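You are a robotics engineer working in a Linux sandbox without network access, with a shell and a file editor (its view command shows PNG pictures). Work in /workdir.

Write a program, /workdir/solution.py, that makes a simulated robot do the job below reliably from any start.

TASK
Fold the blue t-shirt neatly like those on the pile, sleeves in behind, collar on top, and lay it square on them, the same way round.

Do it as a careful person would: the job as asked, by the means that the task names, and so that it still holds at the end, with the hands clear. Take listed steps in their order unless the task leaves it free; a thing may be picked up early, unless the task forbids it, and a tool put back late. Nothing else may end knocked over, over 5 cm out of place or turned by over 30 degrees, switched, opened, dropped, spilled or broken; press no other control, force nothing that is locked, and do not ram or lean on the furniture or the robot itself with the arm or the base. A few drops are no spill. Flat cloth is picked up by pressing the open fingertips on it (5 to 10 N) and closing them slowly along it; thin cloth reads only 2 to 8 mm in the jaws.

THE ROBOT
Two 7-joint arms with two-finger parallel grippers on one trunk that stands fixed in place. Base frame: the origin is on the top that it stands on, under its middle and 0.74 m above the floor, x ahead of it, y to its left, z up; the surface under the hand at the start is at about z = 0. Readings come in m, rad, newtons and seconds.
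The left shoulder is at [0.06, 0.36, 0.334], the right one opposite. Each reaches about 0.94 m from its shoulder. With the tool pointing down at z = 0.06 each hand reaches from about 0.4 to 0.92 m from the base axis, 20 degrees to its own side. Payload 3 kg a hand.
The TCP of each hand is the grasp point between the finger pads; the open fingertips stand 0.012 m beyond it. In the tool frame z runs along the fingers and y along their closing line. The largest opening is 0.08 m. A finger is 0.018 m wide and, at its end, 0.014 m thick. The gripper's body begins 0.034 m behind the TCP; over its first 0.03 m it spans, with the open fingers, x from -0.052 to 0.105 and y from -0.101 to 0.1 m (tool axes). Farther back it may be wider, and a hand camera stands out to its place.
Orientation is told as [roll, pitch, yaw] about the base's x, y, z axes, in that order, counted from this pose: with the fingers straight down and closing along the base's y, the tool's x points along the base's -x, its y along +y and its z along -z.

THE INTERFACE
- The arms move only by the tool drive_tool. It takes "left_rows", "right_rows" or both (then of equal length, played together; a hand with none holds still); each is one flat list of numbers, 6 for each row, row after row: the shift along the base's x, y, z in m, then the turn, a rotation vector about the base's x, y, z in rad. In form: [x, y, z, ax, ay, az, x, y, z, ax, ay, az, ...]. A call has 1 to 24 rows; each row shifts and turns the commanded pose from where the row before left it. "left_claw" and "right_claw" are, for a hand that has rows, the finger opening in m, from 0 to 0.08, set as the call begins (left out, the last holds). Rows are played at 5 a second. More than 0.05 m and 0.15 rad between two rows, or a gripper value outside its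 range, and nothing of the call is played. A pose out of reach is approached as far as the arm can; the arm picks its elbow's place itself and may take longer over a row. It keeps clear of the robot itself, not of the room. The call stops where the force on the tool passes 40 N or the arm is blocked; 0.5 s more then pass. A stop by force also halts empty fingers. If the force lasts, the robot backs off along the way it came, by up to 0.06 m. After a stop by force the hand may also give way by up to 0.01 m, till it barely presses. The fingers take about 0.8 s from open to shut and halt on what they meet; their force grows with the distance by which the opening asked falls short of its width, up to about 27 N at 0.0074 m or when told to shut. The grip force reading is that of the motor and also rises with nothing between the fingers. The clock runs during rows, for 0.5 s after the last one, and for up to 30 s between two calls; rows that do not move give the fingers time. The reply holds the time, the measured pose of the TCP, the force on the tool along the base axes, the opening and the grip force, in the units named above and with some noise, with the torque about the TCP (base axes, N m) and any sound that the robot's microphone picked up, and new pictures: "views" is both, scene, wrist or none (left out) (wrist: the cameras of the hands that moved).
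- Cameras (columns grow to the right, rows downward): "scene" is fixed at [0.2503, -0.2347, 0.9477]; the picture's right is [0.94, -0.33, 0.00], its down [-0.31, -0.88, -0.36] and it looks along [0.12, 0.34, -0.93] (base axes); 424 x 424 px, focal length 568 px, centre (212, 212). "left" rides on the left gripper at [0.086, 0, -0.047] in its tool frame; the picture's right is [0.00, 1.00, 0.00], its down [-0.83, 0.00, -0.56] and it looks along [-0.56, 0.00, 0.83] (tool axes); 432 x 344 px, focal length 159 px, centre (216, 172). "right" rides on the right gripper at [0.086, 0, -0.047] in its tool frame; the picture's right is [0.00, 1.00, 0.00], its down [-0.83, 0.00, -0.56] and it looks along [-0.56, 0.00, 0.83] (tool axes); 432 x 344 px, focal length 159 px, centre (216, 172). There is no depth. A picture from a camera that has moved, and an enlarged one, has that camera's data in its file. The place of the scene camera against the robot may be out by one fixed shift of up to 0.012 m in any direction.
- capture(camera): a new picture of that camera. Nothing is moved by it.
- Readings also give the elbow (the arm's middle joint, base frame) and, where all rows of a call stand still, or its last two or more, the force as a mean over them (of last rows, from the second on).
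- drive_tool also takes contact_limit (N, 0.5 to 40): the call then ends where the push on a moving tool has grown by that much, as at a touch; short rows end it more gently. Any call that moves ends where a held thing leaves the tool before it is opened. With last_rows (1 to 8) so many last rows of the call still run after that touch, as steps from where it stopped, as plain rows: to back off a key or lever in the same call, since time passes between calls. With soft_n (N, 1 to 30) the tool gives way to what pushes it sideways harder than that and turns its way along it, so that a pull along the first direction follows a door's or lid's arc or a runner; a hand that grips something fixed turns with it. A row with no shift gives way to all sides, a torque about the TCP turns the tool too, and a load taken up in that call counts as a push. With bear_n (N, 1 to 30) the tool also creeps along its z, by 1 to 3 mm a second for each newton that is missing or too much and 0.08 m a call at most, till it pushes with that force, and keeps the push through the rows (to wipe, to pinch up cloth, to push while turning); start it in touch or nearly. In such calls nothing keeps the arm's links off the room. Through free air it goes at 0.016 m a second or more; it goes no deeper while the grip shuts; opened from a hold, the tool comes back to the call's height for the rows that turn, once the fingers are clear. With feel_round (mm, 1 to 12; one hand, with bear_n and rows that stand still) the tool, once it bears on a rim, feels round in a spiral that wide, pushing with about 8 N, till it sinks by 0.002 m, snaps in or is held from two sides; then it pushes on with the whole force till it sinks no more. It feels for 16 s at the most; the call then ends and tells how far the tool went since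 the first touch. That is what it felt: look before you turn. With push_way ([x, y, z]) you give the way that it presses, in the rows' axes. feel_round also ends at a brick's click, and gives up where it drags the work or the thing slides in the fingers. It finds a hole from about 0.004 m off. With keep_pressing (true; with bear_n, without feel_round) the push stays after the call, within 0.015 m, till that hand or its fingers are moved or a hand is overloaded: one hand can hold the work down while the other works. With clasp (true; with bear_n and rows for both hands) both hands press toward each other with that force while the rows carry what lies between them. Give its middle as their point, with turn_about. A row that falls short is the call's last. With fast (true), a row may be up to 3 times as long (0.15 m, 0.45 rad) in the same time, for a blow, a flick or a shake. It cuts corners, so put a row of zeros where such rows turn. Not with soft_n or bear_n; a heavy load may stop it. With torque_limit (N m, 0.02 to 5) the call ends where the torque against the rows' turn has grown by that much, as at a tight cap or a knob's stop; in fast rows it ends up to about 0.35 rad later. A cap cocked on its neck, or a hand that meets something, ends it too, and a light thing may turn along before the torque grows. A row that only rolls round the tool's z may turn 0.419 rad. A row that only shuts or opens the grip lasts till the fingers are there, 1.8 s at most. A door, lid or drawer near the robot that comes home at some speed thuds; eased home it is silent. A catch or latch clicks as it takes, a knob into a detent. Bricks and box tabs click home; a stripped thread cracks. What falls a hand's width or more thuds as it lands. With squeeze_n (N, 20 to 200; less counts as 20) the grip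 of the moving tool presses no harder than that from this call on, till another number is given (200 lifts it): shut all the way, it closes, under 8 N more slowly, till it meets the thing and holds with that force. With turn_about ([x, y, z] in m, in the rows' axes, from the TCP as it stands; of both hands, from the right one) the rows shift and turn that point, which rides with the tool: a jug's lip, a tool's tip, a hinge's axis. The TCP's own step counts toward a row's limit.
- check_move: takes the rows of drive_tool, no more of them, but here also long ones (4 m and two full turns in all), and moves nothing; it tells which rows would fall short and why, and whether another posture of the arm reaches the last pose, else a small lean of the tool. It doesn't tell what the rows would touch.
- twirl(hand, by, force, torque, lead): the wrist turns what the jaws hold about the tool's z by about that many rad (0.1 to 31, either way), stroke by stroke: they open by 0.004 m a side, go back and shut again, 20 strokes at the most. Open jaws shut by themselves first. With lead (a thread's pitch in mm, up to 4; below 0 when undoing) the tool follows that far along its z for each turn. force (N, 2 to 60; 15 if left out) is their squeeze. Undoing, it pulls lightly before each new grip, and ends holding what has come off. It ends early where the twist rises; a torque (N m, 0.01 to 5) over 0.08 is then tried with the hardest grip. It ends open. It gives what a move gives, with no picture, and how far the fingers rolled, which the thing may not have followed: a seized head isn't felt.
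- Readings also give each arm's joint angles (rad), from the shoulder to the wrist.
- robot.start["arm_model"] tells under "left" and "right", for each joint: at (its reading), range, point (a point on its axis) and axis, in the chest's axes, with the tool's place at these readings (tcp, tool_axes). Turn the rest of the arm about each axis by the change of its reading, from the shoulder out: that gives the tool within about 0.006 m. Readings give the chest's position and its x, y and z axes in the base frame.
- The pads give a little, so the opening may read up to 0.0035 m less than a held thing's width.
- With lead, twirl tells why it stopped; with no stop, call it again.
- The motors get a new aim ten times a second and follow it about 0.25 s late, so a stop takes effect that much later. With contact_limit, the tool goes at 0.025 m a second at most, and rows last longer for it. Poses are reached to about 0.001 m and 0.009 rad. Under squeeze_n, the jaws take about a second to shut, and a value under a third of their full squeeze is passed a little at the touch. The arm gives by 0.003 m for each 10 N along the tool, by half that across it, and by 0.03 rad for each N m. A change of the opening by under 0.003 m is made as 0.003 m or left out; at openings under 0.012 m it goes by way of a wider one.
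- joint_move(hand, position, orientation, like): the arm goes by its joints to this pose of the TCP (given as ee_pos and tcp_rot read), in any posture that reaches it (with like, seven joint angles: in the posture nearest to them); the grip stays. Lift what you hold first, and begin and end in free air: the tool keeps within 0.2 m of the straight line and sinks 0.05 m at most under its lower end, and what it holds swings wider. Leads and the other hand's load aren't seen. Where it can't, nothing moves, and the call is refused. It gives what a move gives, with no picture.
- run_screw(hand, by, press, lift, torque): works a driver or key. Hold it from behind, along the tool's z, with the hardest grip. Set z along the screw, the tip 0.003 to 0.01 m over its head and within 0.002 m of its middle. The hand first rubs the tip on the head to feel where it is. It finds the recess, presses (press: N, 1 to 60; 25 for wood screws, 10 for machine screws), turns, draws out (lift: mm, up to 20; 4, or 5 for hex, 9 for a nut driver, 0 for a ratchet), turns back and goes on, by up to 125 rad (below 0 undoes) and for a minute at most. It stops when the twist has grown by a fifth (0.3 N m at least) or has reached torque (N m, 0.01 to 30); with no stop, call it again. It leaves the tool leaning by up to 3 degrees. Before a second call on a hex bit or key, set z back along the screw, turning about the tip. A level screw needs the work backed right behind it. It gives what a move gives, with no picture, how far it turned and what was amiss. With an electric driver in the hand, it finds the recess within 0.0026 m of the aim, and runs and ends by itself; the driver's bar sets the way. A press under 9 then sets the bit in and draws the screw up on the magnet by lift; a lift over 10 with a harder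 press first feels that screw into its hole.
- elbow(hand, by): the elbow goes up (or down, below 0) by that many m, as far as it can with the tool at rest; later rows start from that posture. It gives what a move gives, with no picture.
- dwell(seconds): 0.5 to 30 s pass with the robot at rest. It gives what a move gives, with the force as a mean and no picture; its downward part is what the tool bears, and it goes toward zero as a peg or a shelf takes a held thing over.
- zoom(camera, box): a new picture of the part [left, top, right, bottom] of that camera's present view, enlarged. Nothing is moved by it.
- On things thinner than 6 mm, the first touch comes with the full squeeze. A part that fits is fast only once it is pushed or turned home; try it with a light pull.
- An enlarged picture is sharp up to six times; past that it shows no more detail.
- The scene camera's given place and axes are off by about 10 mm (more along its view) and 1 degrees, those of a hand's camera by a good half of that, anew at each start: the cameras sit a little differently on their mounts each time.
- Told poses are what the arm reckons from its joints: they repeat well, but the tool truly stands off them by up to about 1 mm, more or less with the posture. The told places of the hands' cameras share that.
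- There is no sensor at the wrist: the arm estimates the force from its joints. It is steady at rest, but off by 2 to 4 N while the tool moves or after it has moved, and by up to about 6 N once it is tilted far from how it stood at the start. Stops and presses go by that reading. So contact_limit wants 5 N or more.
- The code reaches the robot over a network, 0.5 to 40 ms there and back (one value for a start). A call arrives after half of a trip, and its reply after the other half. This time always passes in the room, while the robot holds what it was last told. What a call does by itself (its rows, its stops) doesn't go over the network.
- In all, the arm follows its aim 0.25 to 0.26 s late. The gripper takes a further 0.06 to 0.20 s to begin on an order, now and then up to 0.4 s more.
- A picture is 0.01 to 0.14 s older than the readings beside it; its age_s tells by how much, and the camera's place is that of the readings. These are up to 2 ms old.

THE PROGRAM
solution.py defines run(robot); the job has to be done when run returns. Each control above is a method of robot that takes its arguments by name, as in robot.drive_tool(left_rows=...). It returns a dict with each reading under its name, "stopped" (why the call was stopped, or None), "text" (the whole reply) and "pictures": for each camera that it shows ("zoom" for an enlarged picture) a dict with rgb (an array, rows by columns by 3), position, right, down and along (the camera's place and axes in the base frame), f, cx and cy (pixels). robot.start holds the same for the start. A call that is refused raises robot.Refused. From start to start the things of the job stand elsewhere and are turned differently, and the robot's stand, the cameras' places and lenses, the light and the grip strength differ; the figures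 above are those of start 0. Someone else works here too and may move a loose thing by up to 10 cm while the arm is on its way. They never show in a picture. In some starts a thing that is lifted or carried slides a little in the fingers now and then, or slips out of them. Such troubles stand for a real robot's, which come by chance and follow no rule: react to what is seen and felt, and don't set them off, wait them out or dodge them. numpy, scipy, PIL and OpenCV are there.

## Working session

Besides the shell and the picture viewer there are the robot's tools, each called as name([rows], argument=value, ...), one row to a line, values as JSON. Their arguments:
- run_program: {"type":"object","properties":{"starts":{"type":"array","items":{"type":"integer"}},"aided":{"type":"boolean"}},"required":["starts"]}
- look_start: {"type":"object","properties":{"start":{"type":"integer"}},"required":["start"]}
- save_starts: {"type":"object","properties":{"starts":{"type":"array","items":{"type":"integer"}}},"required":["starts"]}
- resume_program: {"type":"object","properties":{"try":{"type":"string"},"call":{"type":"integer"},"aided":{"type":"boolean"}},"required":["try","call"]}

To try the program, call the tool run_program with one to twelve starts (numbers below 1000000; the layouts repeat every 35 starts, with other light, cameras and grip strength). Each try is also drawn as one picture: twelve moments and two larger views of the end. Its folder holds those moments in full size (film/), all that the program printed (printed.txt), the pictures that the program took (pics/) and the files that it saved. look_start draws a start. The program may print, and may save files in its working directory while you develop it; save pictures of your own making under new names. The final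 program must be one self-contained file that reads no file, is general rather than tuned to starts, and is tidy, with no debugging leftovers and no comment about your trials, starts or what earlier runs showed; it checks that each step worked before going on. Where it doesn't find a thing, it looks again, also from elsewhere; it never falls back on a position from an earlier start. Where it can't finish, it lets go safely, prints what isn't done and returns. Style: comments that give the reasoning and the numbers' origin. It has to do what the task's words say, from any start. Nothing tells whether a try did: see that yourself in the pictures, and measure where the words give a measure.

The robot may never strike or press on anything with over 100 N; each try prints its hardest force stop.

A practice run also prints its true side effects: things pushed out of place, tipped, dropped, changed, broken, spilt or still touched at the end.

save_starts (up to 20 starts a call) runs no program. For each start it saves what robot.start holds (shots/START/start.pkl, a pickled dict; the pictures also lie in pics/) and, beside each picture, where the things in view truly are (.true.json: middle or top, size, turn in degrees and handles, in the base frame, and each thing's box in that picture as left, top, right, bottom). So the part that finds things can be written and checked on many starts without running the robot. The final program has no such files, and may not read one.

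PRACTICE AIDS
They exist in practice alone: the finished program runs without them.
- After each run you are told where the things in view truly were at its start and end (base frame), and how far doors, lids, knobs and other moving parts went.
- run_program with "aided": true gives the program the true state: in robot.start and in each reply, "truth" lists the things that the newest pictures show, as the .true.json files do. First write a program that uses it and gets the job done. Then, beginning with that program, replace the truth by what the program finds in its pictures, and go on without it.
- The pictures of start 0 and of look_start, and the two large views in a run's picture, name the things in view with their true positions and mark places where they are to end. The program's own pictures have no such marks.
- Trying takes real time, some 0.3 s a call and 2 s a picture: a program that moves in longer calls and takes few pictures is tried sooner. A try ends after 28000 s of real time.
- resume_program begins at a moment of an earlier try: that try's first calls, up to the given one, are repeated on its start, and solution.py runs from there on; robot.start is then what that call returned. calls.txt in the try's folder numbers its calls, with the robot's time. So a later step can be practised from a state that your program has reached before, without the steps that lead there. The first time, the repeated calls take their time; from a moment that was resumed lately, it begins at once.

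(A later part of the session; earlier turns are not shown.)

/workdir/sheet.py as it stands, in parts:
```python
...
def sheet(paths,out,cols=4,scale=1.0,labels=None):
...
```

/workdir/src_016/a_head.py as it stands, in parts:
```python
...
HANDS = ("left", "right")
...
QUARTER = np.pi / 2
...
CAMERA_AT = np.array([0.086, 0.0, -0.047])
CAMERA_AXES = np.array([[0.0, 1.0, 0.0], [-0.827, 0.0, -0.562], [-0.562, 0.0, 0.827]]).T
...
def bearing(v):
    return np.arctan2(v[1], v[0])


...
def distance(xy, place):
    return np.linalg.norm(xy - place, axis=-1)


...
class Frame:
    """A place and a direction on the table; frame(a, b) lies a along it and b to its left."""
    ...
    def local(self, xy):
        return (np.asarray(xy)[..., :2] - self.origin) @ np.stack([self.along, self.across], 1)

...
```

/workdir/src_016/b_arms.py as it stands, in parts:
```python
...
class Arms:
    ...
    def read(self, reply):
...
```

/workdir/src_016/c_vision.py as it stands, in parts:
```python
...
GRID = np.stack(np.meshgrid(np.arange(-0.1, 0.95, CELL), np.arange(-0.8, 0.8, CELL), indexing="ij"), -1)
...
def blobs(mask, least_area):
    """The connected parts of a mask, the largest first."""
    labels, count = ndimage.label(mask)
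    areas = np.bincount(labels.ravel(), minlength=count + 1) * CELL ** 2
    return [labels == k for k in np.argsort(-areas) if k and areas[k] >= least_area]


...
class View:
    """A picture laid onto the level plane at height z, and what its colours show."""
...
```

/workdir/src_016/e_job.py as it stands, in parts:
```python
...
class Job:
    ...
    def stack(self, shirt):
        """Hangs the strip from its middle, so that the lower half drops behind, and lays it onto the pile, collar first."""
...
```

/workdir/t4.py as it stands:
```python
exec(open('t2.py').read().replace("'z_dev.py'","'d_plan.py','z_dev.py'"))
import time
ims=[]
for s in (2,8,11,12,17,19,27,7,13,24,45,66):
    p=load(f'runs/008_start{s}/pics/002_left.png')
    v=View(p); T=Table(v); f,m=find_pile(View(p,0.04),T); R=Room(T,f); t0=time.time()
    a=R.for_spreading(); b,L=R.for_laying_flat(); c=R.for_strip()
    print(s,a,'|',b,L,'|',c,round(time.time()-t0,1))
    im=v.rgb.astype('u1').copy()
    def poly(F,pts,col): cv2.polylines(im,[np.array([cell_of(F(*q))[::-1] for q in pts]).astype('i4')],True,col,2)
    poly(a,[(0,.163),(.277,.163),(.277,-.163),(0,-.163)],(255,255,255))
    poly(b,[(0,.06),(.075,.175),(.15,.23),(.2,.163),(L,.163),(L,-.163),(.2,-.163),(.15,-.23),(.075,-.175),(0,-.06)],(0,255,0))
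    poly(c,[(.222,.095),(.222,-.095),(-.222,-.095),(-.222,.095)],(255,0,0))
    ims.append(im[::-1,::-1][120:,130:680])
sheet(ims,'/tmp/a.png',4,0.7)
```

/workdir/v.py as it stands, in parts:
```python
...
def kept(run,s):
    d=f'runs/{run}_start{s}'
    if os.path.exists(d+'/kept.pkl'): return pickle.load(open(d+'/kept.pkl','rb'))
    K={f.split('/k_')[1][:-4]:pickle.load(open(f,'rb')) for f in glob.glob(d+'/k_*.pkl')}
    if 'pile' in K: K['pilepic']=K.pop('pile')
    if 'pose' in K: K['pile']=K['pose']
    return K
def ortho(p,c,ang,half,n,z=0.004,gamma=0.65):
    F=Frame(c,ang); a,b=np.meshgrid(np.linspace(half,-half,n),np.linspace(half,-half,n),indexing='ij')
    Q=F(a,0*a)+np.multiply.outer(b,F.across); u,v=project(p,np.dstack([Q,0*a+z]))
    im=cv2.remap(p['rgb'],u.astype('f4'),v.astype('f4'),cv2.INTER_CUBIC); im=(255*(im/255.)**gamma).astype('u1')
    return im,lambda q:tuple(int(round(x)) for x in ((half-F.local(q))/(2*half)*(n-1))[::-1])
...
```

View /tmp/a.png

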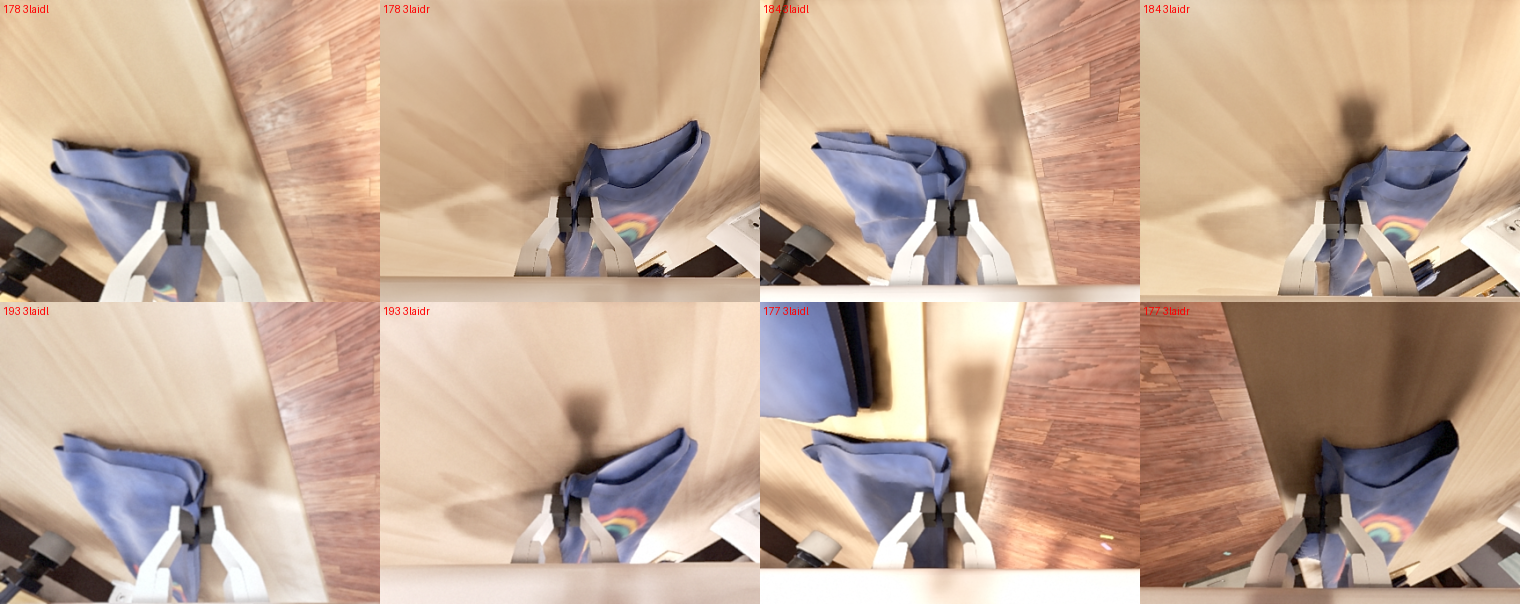

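```bash
cd /workdir && cat > t21.py <<'EOF'
exec(open('v.py').read().split("if __name__")[0])
run=sys.argv[1]; ims=[];lab=[]
def tcp(p):
    axes=np.stack([p[k] for k in('right','down','along')],1); tool=axes@np.linalg.inv(CAMERA_AXES); return p['position']-tool@CAMERA_AT
for d in sorted(glob.glob(f'runs/{run}_start*')):
    s=d.split('start')[1]; K=kept(run,s)
    if 'strip' not in K: continue
    P={h:tcp(K['3laid'+h[0]]) for h in HANDS}; F=Frame(P['right'][:2],bearing((P['left']-P['right'])[:2])); span=distance(P['left'][:2],P['right'][:2])
    V_=View(K['strip']); m=V_.cloth&(np.abs(F.local(GRID)-[span/2,.08])<[span/2+.07,.13]).all(-1); m=blobs(m,.01)[0]; a,b=F.local(GRID[m]).T
    st=[0.02,0.06,0.1,span/2,span-.1,span-.06,span-.02]
    out=[]
    for h in ('right','left'):
        v=View(K['3laid'+h[0]],0.008); mm=v.cloth&(np.abs(F.local(GRID)-[span/2,.1])<[span/2+.07,.13]).all(-1); aa,bb=F.local(GRID[blobs(mm,.003)[0]]).T
        out.append(np.array([bb[np.abs(aa-k)<.01].max() if (np.abs(aa-k)<.01).any() else np.nan for k in (st[:3] if h=='right' else st[4:])]))
    fl=np.array([b[np.abs(a-k)<.01].max() for k in st]); fr=np.array([b[np.abs(a-k)<.01].min() for k in st]); pr=F.local(GRID[m&V_.arcs].mean(0))
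    f=lambda x:' '.join(f'{1000*v:4.0f}' for v in x)
    print(s,'seen',f(out[0]),'|',f(out[1]),' left',f(fl),' right',f(fr),'print',f(pr))
EOF
python3 t21.py 016; python3 - <<'EOF'
import numpy as np
T={182:((.387,.145,102),(.393,.152),(.286,.136)),188:((.316,.309,107),(.319,.308),(.21,.3)),179:((.439,.498,87),(.437,.5),(.321,.517)),176:((.384,.317,117),(.388,.326),(.29,.293)),181:((.381,.334,80),(.382,.331),(.281,.361)),184:((.351,.39,96),(.351,.393),(.252,.421)),177:((.55,.194,44),(.551,.194),(.484,.275)),206:((.349,.367,103),(.356,.372),(.254,.357)),193:((.398,.467,106),(.411,.463),(.305,.428)),178:((.411,.35,94),(.413,.349),(.306,.352)),194:((.583,.197,57),(.589,.19),(.496,.25))}
for s,(p,m,n) in T.items():
    a=np.radians(p[2]-90); R=np.array([[np.cos(a),np.sin(a)],[-np.sin(a),np.cos(a)]]); print(s,'middle',(R@np.subtract(m,p[:2])).round(3),'neck',(R@np.subtract(n,p[:2])).round(3))
EOF
```

```text
176 seen  180  187  189 |  143  168  214  left  134  135  135  137  138  139  137  right  -21  -21  -30  -23  -26  -26  -28 print   92   58
177 seen  142  149  152 |  151  165  184  left  129  130  132  140  143  145  146  right  -12  -13  -25   -2   -0   -1   -0 print   93   66
178 seen  159  162  nan |  105  111  166  left  145  145  148  149  148  146  141  right  -16  -12  -10   -9  -12  -12  -12 print   89   67
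179 seen  168  174  179 |  168  167  166  left  135  136  137  143  144  145  145  right  -17  -19  -28  -15  -19  -21  -24 print   92   65
181 seen  171  174  176 |  nan  181  189  left  139  141  144  150  147  143  135  right  -18  -17  -19   -9   -7   -6   -4 print  107   65
182 seen  146  147   66 |  153  150  146  left  140  141  140  141  139  136  133  right  -19  -21  -13  -13  -15  -21  -22 print   73   75
184 seen  165  172  182 |  153  158  157  left  129  132  124  140  144  149  151  right  -10  -14  -26   -6   -9  -11  -11 print   83   70
188 seen  166  174  174 |  163  166  167  left  148  149  150  153  157  158  157  right  -14  -13  -11  -11  -17  -19  -21 print   91   74
193 seen  127  127  121 |  170  170  165  left  151  152  152  156  154  153  149  right  -18  -17  -13  -16  -18  -19  -19 print   90   64
194 seen  151  147  143 |  177  164  142  left  132  134  138  140  138  150  132  right  -19  -14  -17   -5   -3   -4   -0 print   84   66
206 seen  221  220  217 |  146  153  151  left  140  139  139  140  140  138  137  right  -17  -17  -13  -16  -20  -22  -24 print   82   69
182 middle [0.007 0.006] neck [-0.101  0.012]
188 middle [ 0.003 -0.002] neck [-0.104  0.022]
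179 middle [-0.002  0.002] neck [-0.119  0.013]
176 middle [0.008 0.006] neck [-0.095  0.021]
181 middle [ 0.002 -0.003] neck [-0.103  0.009]
184 middle [0.    0.003] neck [-0.095  0.041]
177 middle [0.001 0.001] neck [-0.104  0.009]
206 middle [0.008 0.003] neck [-0.095  0.012]
193 middle [ 0.011 -0.007] neck [-0.1   -0.012]
178 middle [ 0.002 -0.001] neck [-0.105  0.009]
194 middle [ 0.009 -0.003] neck [-0.102 -0.003]
```

```bash
cd /workdir && cat > t22.py <<'EOF'
"""t22.py RUN : strips drawn upright in the frame of their pinch, beside the end"""
exec(open('v.py').read().split("if __name__")[0])
run=sys.argv[1]; ims=[];lab=[]
for d in sorted(glob.glob(f'runs/{run}_start*')):
    s=d.split('start')[1]; K=kept(run,s)
    if 'strip' not in K or (len(sys.argv)>2 and s not in sys.argv[2].split(',')): continue
    p=K['strip']; m=p['marks']; F=Frame(m.mean(0),bearing(m[0]-m[1])-QUARTER)
    im,px=ortho(p,F.origin,F.angle,.25,500,.008)
    for b in(-.08,0,.08): cv2.line(im,px(F(-.25,b)),px(F(.25,b)),(0,255,0),1)
    ims.append(np.ascontiguousarray(im[:,125:375])); lab.append(s)
sheet(ims,'/tmp/a.png',6,1,lab)
EOF
python3 t22.py 016
```

```text
(no output)
```

View /tmp/a.png

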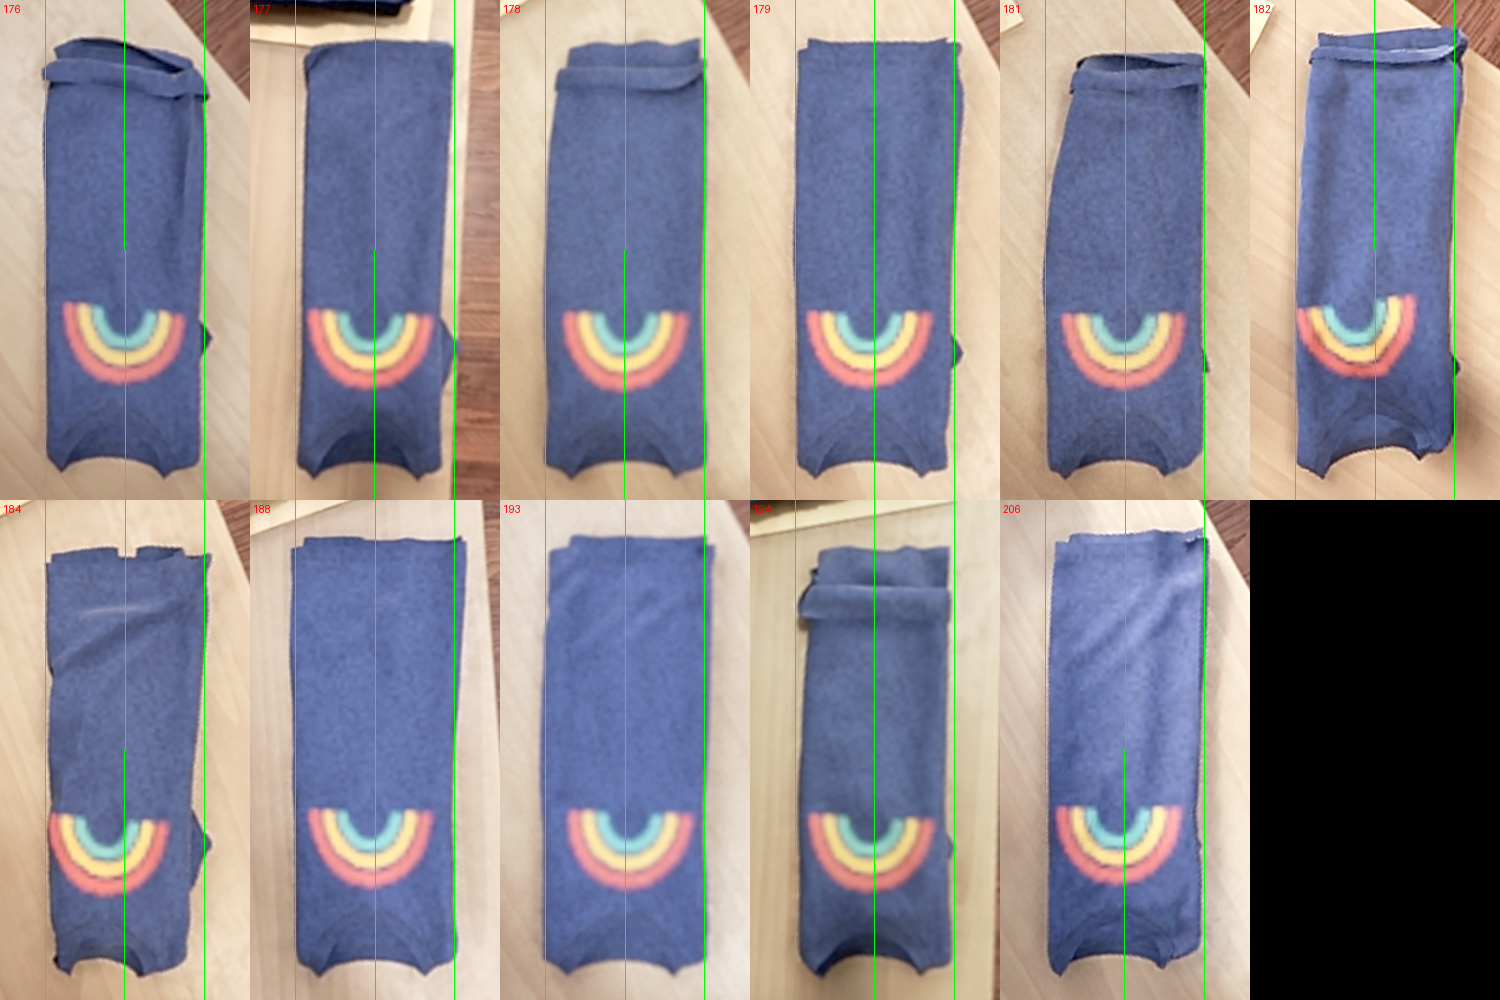

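```bash
cd /workdir; ls; wc -l src/*.py; cat build.sh; cat src/x9.py; cat src/a_head.py src/b_arms.py
```

```text
build.sh
dev.py
hl.py
layouts.json
mock.py
mock2.py
mock3.py
op.py
ortho0.py
pics
runs
sheet.py
shots
solution.py
src
src_012
src_013
src_014
src_016
start0
sub.py
t1.py
t10.py
t11.py
t12.py
t13.py
t14.py
t15.py
t16.py
t17.py
t18.py
t19.py
t2.py
t20.py
t21.py
t22.py
t3.py
t4.py
t5.py
t6.py
t7.py
t8.py
t9.py
tables.json
v.py
   86 src/a_head.py
  183 src/b_arms.py
   59 src/base.py
  306 src/c_vision.py
  103 src/d_plan.py
  372 src/e_job.py
   30 src/exp1.py
   43 src/exp2.py
   68 src/exp3.py
   18 src/exp4.py
   41 src/h1.py
   29 src/x5.py
   19 src/x6.py
   26 src/x7.py
    7 src/x8.py
    4 src/x9.py
   32 src/z_dev.py
 1426 total
#!/bin/bash
# usage: build.sh dev-tail.py
cd /workdir/src; cat a_head.py b_arms.py c_vision.py d_plan.py e_job.py z_dev.py $1 > ../solution.py; cd /tmp; python3 -c "exec(open('/workdir/solution.py').read())"
LOW=lambda w:[(0.025-w,0.115,0.15),(-0.11,0.065,0.4),(-0.07,0.045,0.4),(0.0,0.033,0.3)]
V=dict(hem=(0.014,0.014,0.04,0.151),hemyaw=0.785,flap=0.076,width=0.169,taut=0.01,clay=LOW,inset=0.032,open3=(0.04,0.045),low3=0.0135,tries=2)
P=dict(inset=0.04,open3=(0.04,0.055),low3=0.014); Q=dict(inset=0.04,open3=(0.03,0.035))
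V.update({182:P,188:P,179:P,176:P, 203:Q,181:Q,184:Q,177:Q}.get(START,{}))
"""Fold a crumpled t-shirt and lay it on the pile of folded ones."""
from collections import Counter
from contextlib import suppress

import cv2
import numpy as np
from scipy import ndimage
from scipy.optimize import least_squares
from scipy.spatial.transform import Rotation

HANDS = ("left", "right")
SIDE = {"left": 1.0, "right": -1.0}
OTHER = {"left": "right", "right": "left"}
UP = np.array([0.0, 0.0, 1.0])
QUARTER = np.pi / 2

# The robot, from its description.
SHOULDER = {"left": np.array([0.06, 0.36]), "right": np.array([0.06, -0.36])}
MAST = np.array([0.01, 0.0])          # foot of the camera mast between the arms
CAMERA_AT = np.array([0.086, 0.0, -0.047])
CAMERA_AXES = np.array([[0.0, 1.0, 0.0], [-0.827, 0.0, -0.562], [-0.562, 0.0, 0.827]]).T
TOOL_DOWN = np.diag([-1.0, 1.0, -1.0])   # the tool's axes at roll = pitch = yaw = 0

# The garment, measured in pictures of it lying flat (m). "Along" counts from the hem.
LENGTH = 0.435
HALF_WIDTH = 0.157
PILE_SIZE = np.array([0.229, 0.189])  # a folded shirt, along and across
PILE_TOP = 0.048
FOLD = 0.088                          # the side folds, from the middle line
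HALF_COLLAR = 0.0535                  # the collar's two points, from the middle line


class Trouble(Exception):
    """A step did not come out as meant."""


class Stopped(Trouble):
    """The robot ended a move by itself."""


def unit(v):
    return v / np.linalg.norm(v)


def heading(angle):
    return np.array([np.cos(angle), np.sin(angle)])


def bearing(v):
    return np.arctan2(v[1], v[0])


def left_of(v):
    return np.array([-v[1], v[0]])


def distance(xy, place):
    return np.linalg.norm(xy - place, axis=-1)


def wrap(angle):
    return (angle + np.pi) % (2 * np.pi) - np.pi


def at(xy, z):
    return np.array([xy[0], xy[1], z])


class Frame:
    """A place and a direction on the table; frame(a, b) lies a along it and b to its left."""

    def __init__(self, origin, angle):
        self.origin, self.angle = np.asarray(origin, float), float(angle)
        self.along = heading(angle)
        self.across = left_of(self.along)

    def __call__(self, a, b=0.0):
        return self.origin + np.multiply.outer(a, self.along) + np.multiply.outer(b, self.across)

    def local(self, xy):
        return (np.asarray(xy)[..., :2] - self.origin) @ np.stack([self.along, self.across], 1)

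    def __repr__(self):
        return f"({self.origin[0]:.3f}, {self.origin[1]:.3f}) at {np.degrees(self.angle):.0f} deg"


# ---------------------------------------------------------------- arms

def leaned(hand, position, tilt, margin):
    """The tilt (a level rotation vector) with as much lean added as keeps the place in reach.

    The wrist is 0.21 m from the TCP and works from 0.21 to 0.69 m off its shoulder. So it gives way
    outward close to a shoulder or to the mast, and stays behind at full stretch. At the table's
    height the tool stays as upright as it can, so that both fingers touch."""
    z = position[2]
    wrist = position[:2] - 0.2 * left_of(tilt)
    radius = distance(wrist, SHOULDER[hand])
    nearest = np.interp(z, [0.02, 0.045, 0.25, 0.35], [0.215, 0.32, 0.33, 0.31]) + margin
    farthest = 0.06 + np.sqrt(0.695 ** 2 - min(abs(z - 0.124), 0.6) ** 2) - margin
    lean = (max(nearest - radius, 0) - max(radius - farthest, 0)) * unit(wrist - SHOULDER[hand])
    for post, gap in ((MAST, np.interp(z, [0.03, 0.13], [0.12, 0.21])), (SHOULDER[OTHER[hand]], 0.24 + margin)):
        lean += max(gap - distance(wrist, post), 0) * unit(wrist - post)
    tilt = tilt + left_of(lean) / 0.205
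    return tilt * 1.2 / max(np.linalg.norm(tilt), 1.2)


def lean_together(pair):
    """Where two hands are close, one that has to lean toward the other makes that one lean as well."""
    line = pair["left"][:2] - pair["right"][:2]
    share = np.interp(np.linalg.norm(line), [0.25, 0.29], [1.0, 0.0])
    axis = wrist_toward(unit(line))
    leans = {hand: (leaned(hand, point[:3], point[4:], 0.0) - point[4:]) @ axis for hand, point in pair.items()}
    pair["left"][4:] += share * max(leans["right"] - max(leans["left"], 0), 0) * axis
    pair["right"][4:] += share * min(leans["left"] - min(leans["right"], 0), 0) * axis


def level_jaws(hand, place, yaw, tilt):
    """The tilt for a pinch. What lean the reach asks for is made about the closing line, so that both fingers touch."""
    lean = leaned(hand, at(place, 0.014), tilt, 0.005) - tilt
    closing = left_of(heading(yaw))
    if abs(lean @ closing) > 0.3 * np.linalg.norm(lean):
        return tilt + closing * np.clip(lean @ lean / (lean @ closing), -0.45, 0.45)
    return tilt


def way(position, yaw=None, tilt=None):
    """A waypoint: the TCP's place, its yaw and its tilt; what is left out stays as it was."""
    return np.r_[position, np.nan if yaw is None else yaw, (np.nan, np.nan) if tilt is None else tilt]


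def wrist_toward(direction):
    """The tilt that brings the wrist this way (a level vector, as long as the angle)."""
    return left_of(direction)


def turned_by(yaw, tilt):
    return Rotation.from_rotvec(np.r_[tilt, 0.0]) * Rotation.from_rotvec(yaw * UP)


def orientation(hand, waypoint, margin=0.0):
    return turned_by(waypoint[3], leaned(hand, waypoint[:3], waypoint[4:], margin))


def underside(hand, waypoint):
    """Points of the fingertips and of the gripper body's lower face at a waypoint."""
    points = [[x, y, -0.034] for x in np.linspace(-0.052, 0.105, 6) for y in np.linspace(-0.1, 0.1, 7)] + [[0.0, 0.0, 0.016]]
    return waypoint[:3] + orientation(hand, waypoint).apply(np.array(points) @ TOOL_DOWN)


def wrist_yaw(hand, xy, yaw):
    """The same yaw, give or take whole turns, nearest to the middle of the last joint's range."""
    middle = bearing(xy - SHOULDER[hand]) - SIDE[hand] * np.pi / 4
    return middle + wrap(yaw - middle)


def yaws_for(places):
    """Yaws that turn the hands' cameras away from each other; the jaws then close across the pair."""
    pair = bearing(places["left"] - places["right"])
    return {hand: wrist_yaw(hand, places[hand], pair + np.pi * (hand == "left")) for hand in HANDS}


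class Arms:
    """Moves through waypoints, and the readings after the last move."""

    def __init__(self, robot):
        self.robot = robot
        self.yaw = {hand: robot.start[hand + "_tcp_rot"][2] for hand in HANDS}
        self.tilt = {hand: np.zeros(2) for hand in HANDS}
        self.read(robot.start)

    def read(self, reply):
        self.position = {hand: np.array(reply[hand + "_ee_pos"]) for hand in HANDS}
        self.rotation = {hand: Rotation.from_euler("xyz", reply[hand + "_tcp_rot"]) for hand in HANDS}
        self.force = {hand: np.array(reply[hand + "_ft_force"]) for hand in HANDS}
        self.opening = {hand: reply[hand + "_opening"] for hand in HANDS}
        for hand in HANDS:
            _, _, z, w = self.rotation[hand].as_quat()
            self.yaw[hand] += wrap(2 * np.arctan2(z, w) - self.yaw[hand])

    def stations(self, paths, step):
        """The waypoints with as many between them as it takes rows; the hands pass theirs together."""
        found = {hand: [way(self.position[hand], self.yaw[hand], self.tilt[hand])] for hand in paths}
        for k in range(max(map(len, paths.values()))):
            last = {hand: found[hand][-1] for hand in paths}
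            goal = {hand: path[min(k, len(path) - 1)] for hand, path in paths.items()}
            goal = {hand: np.where(np.isnan(goal[hand]), last[hand], goal[hand]) for hand in paths}
            count = max(max(distance(goal[hand][:3], last[hand][:3]) / step,
                            distance(goal[hand][3:], last[hand][3:]) / min(6 * step, 0.33)) for hand in paths)
            for hand in paths:
                found[hand] += list(np.linspace(last[hand], goal[hand], max(int(np.ceil(count - 0.01)), 1) + 1)[1:])
        self.tilt.update({hand: found[hand][-1][4:].copy() for hand in paths})
        found = {hand: np.array(found[hand][1:]) for hand in paths}
        if len(paths) == 2:
            for pair in zip(found["left"], found["right"]):
                lean_together(dict(zip(HANDS, pair)))
        return found

    def rows(self, hand, stations, margin=0.0):
        """The rows from the hand's pose through these stations, within the limits of a fast row."""
        position, rotation = self.position[hand], self.rotation[hand]
        rows = []
        for station in stations:
            shift = station[:3] - position
            turn = (orientation(hand, station, margin) * rotation.inv()).as_rotvec()
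            shift *= 0.149 / max(np.linalg.norm(shift), 0.149)
            turn *= 0.44 / max(np.linalg.norm(turn), 0.44)
            rows.append(np.r_[shift, turn])
            position, rotation = position + shift, Rotation.from_rotvec(turn) * rotation
        return np.array(rows)

    def drive(self, rows, claw=None, **order):
        order.update({hand + "_rows": rows[hand].ravel().tolist() for hand in rows})
        if claw is not None:
            order.update({hand + "_claw": claw for hand in rows})
        if any((np.linalg.norm(part.reshape(-1, 2, 3), axis=2) > [0.0499, 0.149]).any() for part in rows.values()):
            order["fast"] = True
        reply = self.robot.drive_tool(**order)
        self.read(reply)
        log_move(self, reply)  # dev
        if reply["stopped"]:
            raise Stopped(reply["stopped"])

    def go(self, paths, step=0.045, claw=None, within=0.008, **order):
        """Moves the hands through their waypoints, by `step` metres a row at the most.

        A call ends at a row that falls short. The move then goes on from there with more lean."""
        ahead = self.stations(paths, step)
        margin = 0.0
        while len(next(iter(ahead.values()))):
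            self.drive({hand: self.rows(hand, ahead[hand][:24], margin) for hand in paths}, claw, **order)
            off = np.max([distance(ahead[hand][:24, :3], self.position[hand]) for hand in paths], 0)
            done = len(off)
            if off[-1] > within:
                done, margin = off.argmin(), margin + 0.025
                if margin > 0.06:
                    raise Trouble(f"a hand fell short by {off[-1]:.3f} m")
            ahead = {hand: ahead[hand][done:] for hand in paths}

    def travel(self, hand, waypoint):
        """Takes an empty hand through free air, opens it and leaves the arm in its plain posture, elbow up.

        Rows alone would let the first and third joints wind up against each other till one is at its end."""
        out = bearing(waypoint[:2] - SHOULDER[hand])
        plain = [-SIDE[hand] * out, -0.2, 0.0, 2.1, 0.0, 1.5, SIDE[hand] * (waypoint[3] - out)]
        with suppress(self.robot.Refused):
            reply = self.robot.joint_move(hand=hand, position=waypoint[:3].tolist(), like=[float(j) for j in plain],
                                          orientation=orientation(hand, waypoint).as_euler("xyz").tolist())
            self.yaw[hand], self.tilt[hand] = waypoint[3], waypoint[4:]
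            self.read(reply)
            log("joint_move", hand); log_move(self, reply)  # dev
        self.go({hand: [waypoint]}, step=0.08, claw=0.08, within=0.1)

    def reaches(self, hand, waypoint):
        turn = (orientation(hand, waypoint) * self.rotation[hand].inv()).as_rotvec()
        row = np.r_[waypoint[:3] - self.position[hand], turn]
        return "stretched" not in self.robot.check_move(**{hand + "_rows": row.tolist()})["text"]

    def set_jaws(self, opening, hands=HANDS):
        self.drive({hand: np.zeros((1, 6)) for hand in hands}, opening)

    def holds(self, hand):
        """Empty jaws read 0; a single layer of this cloth reads about a millimetre."""
        return 0.0006 < self.opening[hand] < 0.015

    def span(self):
        """The level line from the right hand to the left one."""
        return (self.position["left"] - self.position["right"])[:2]
```

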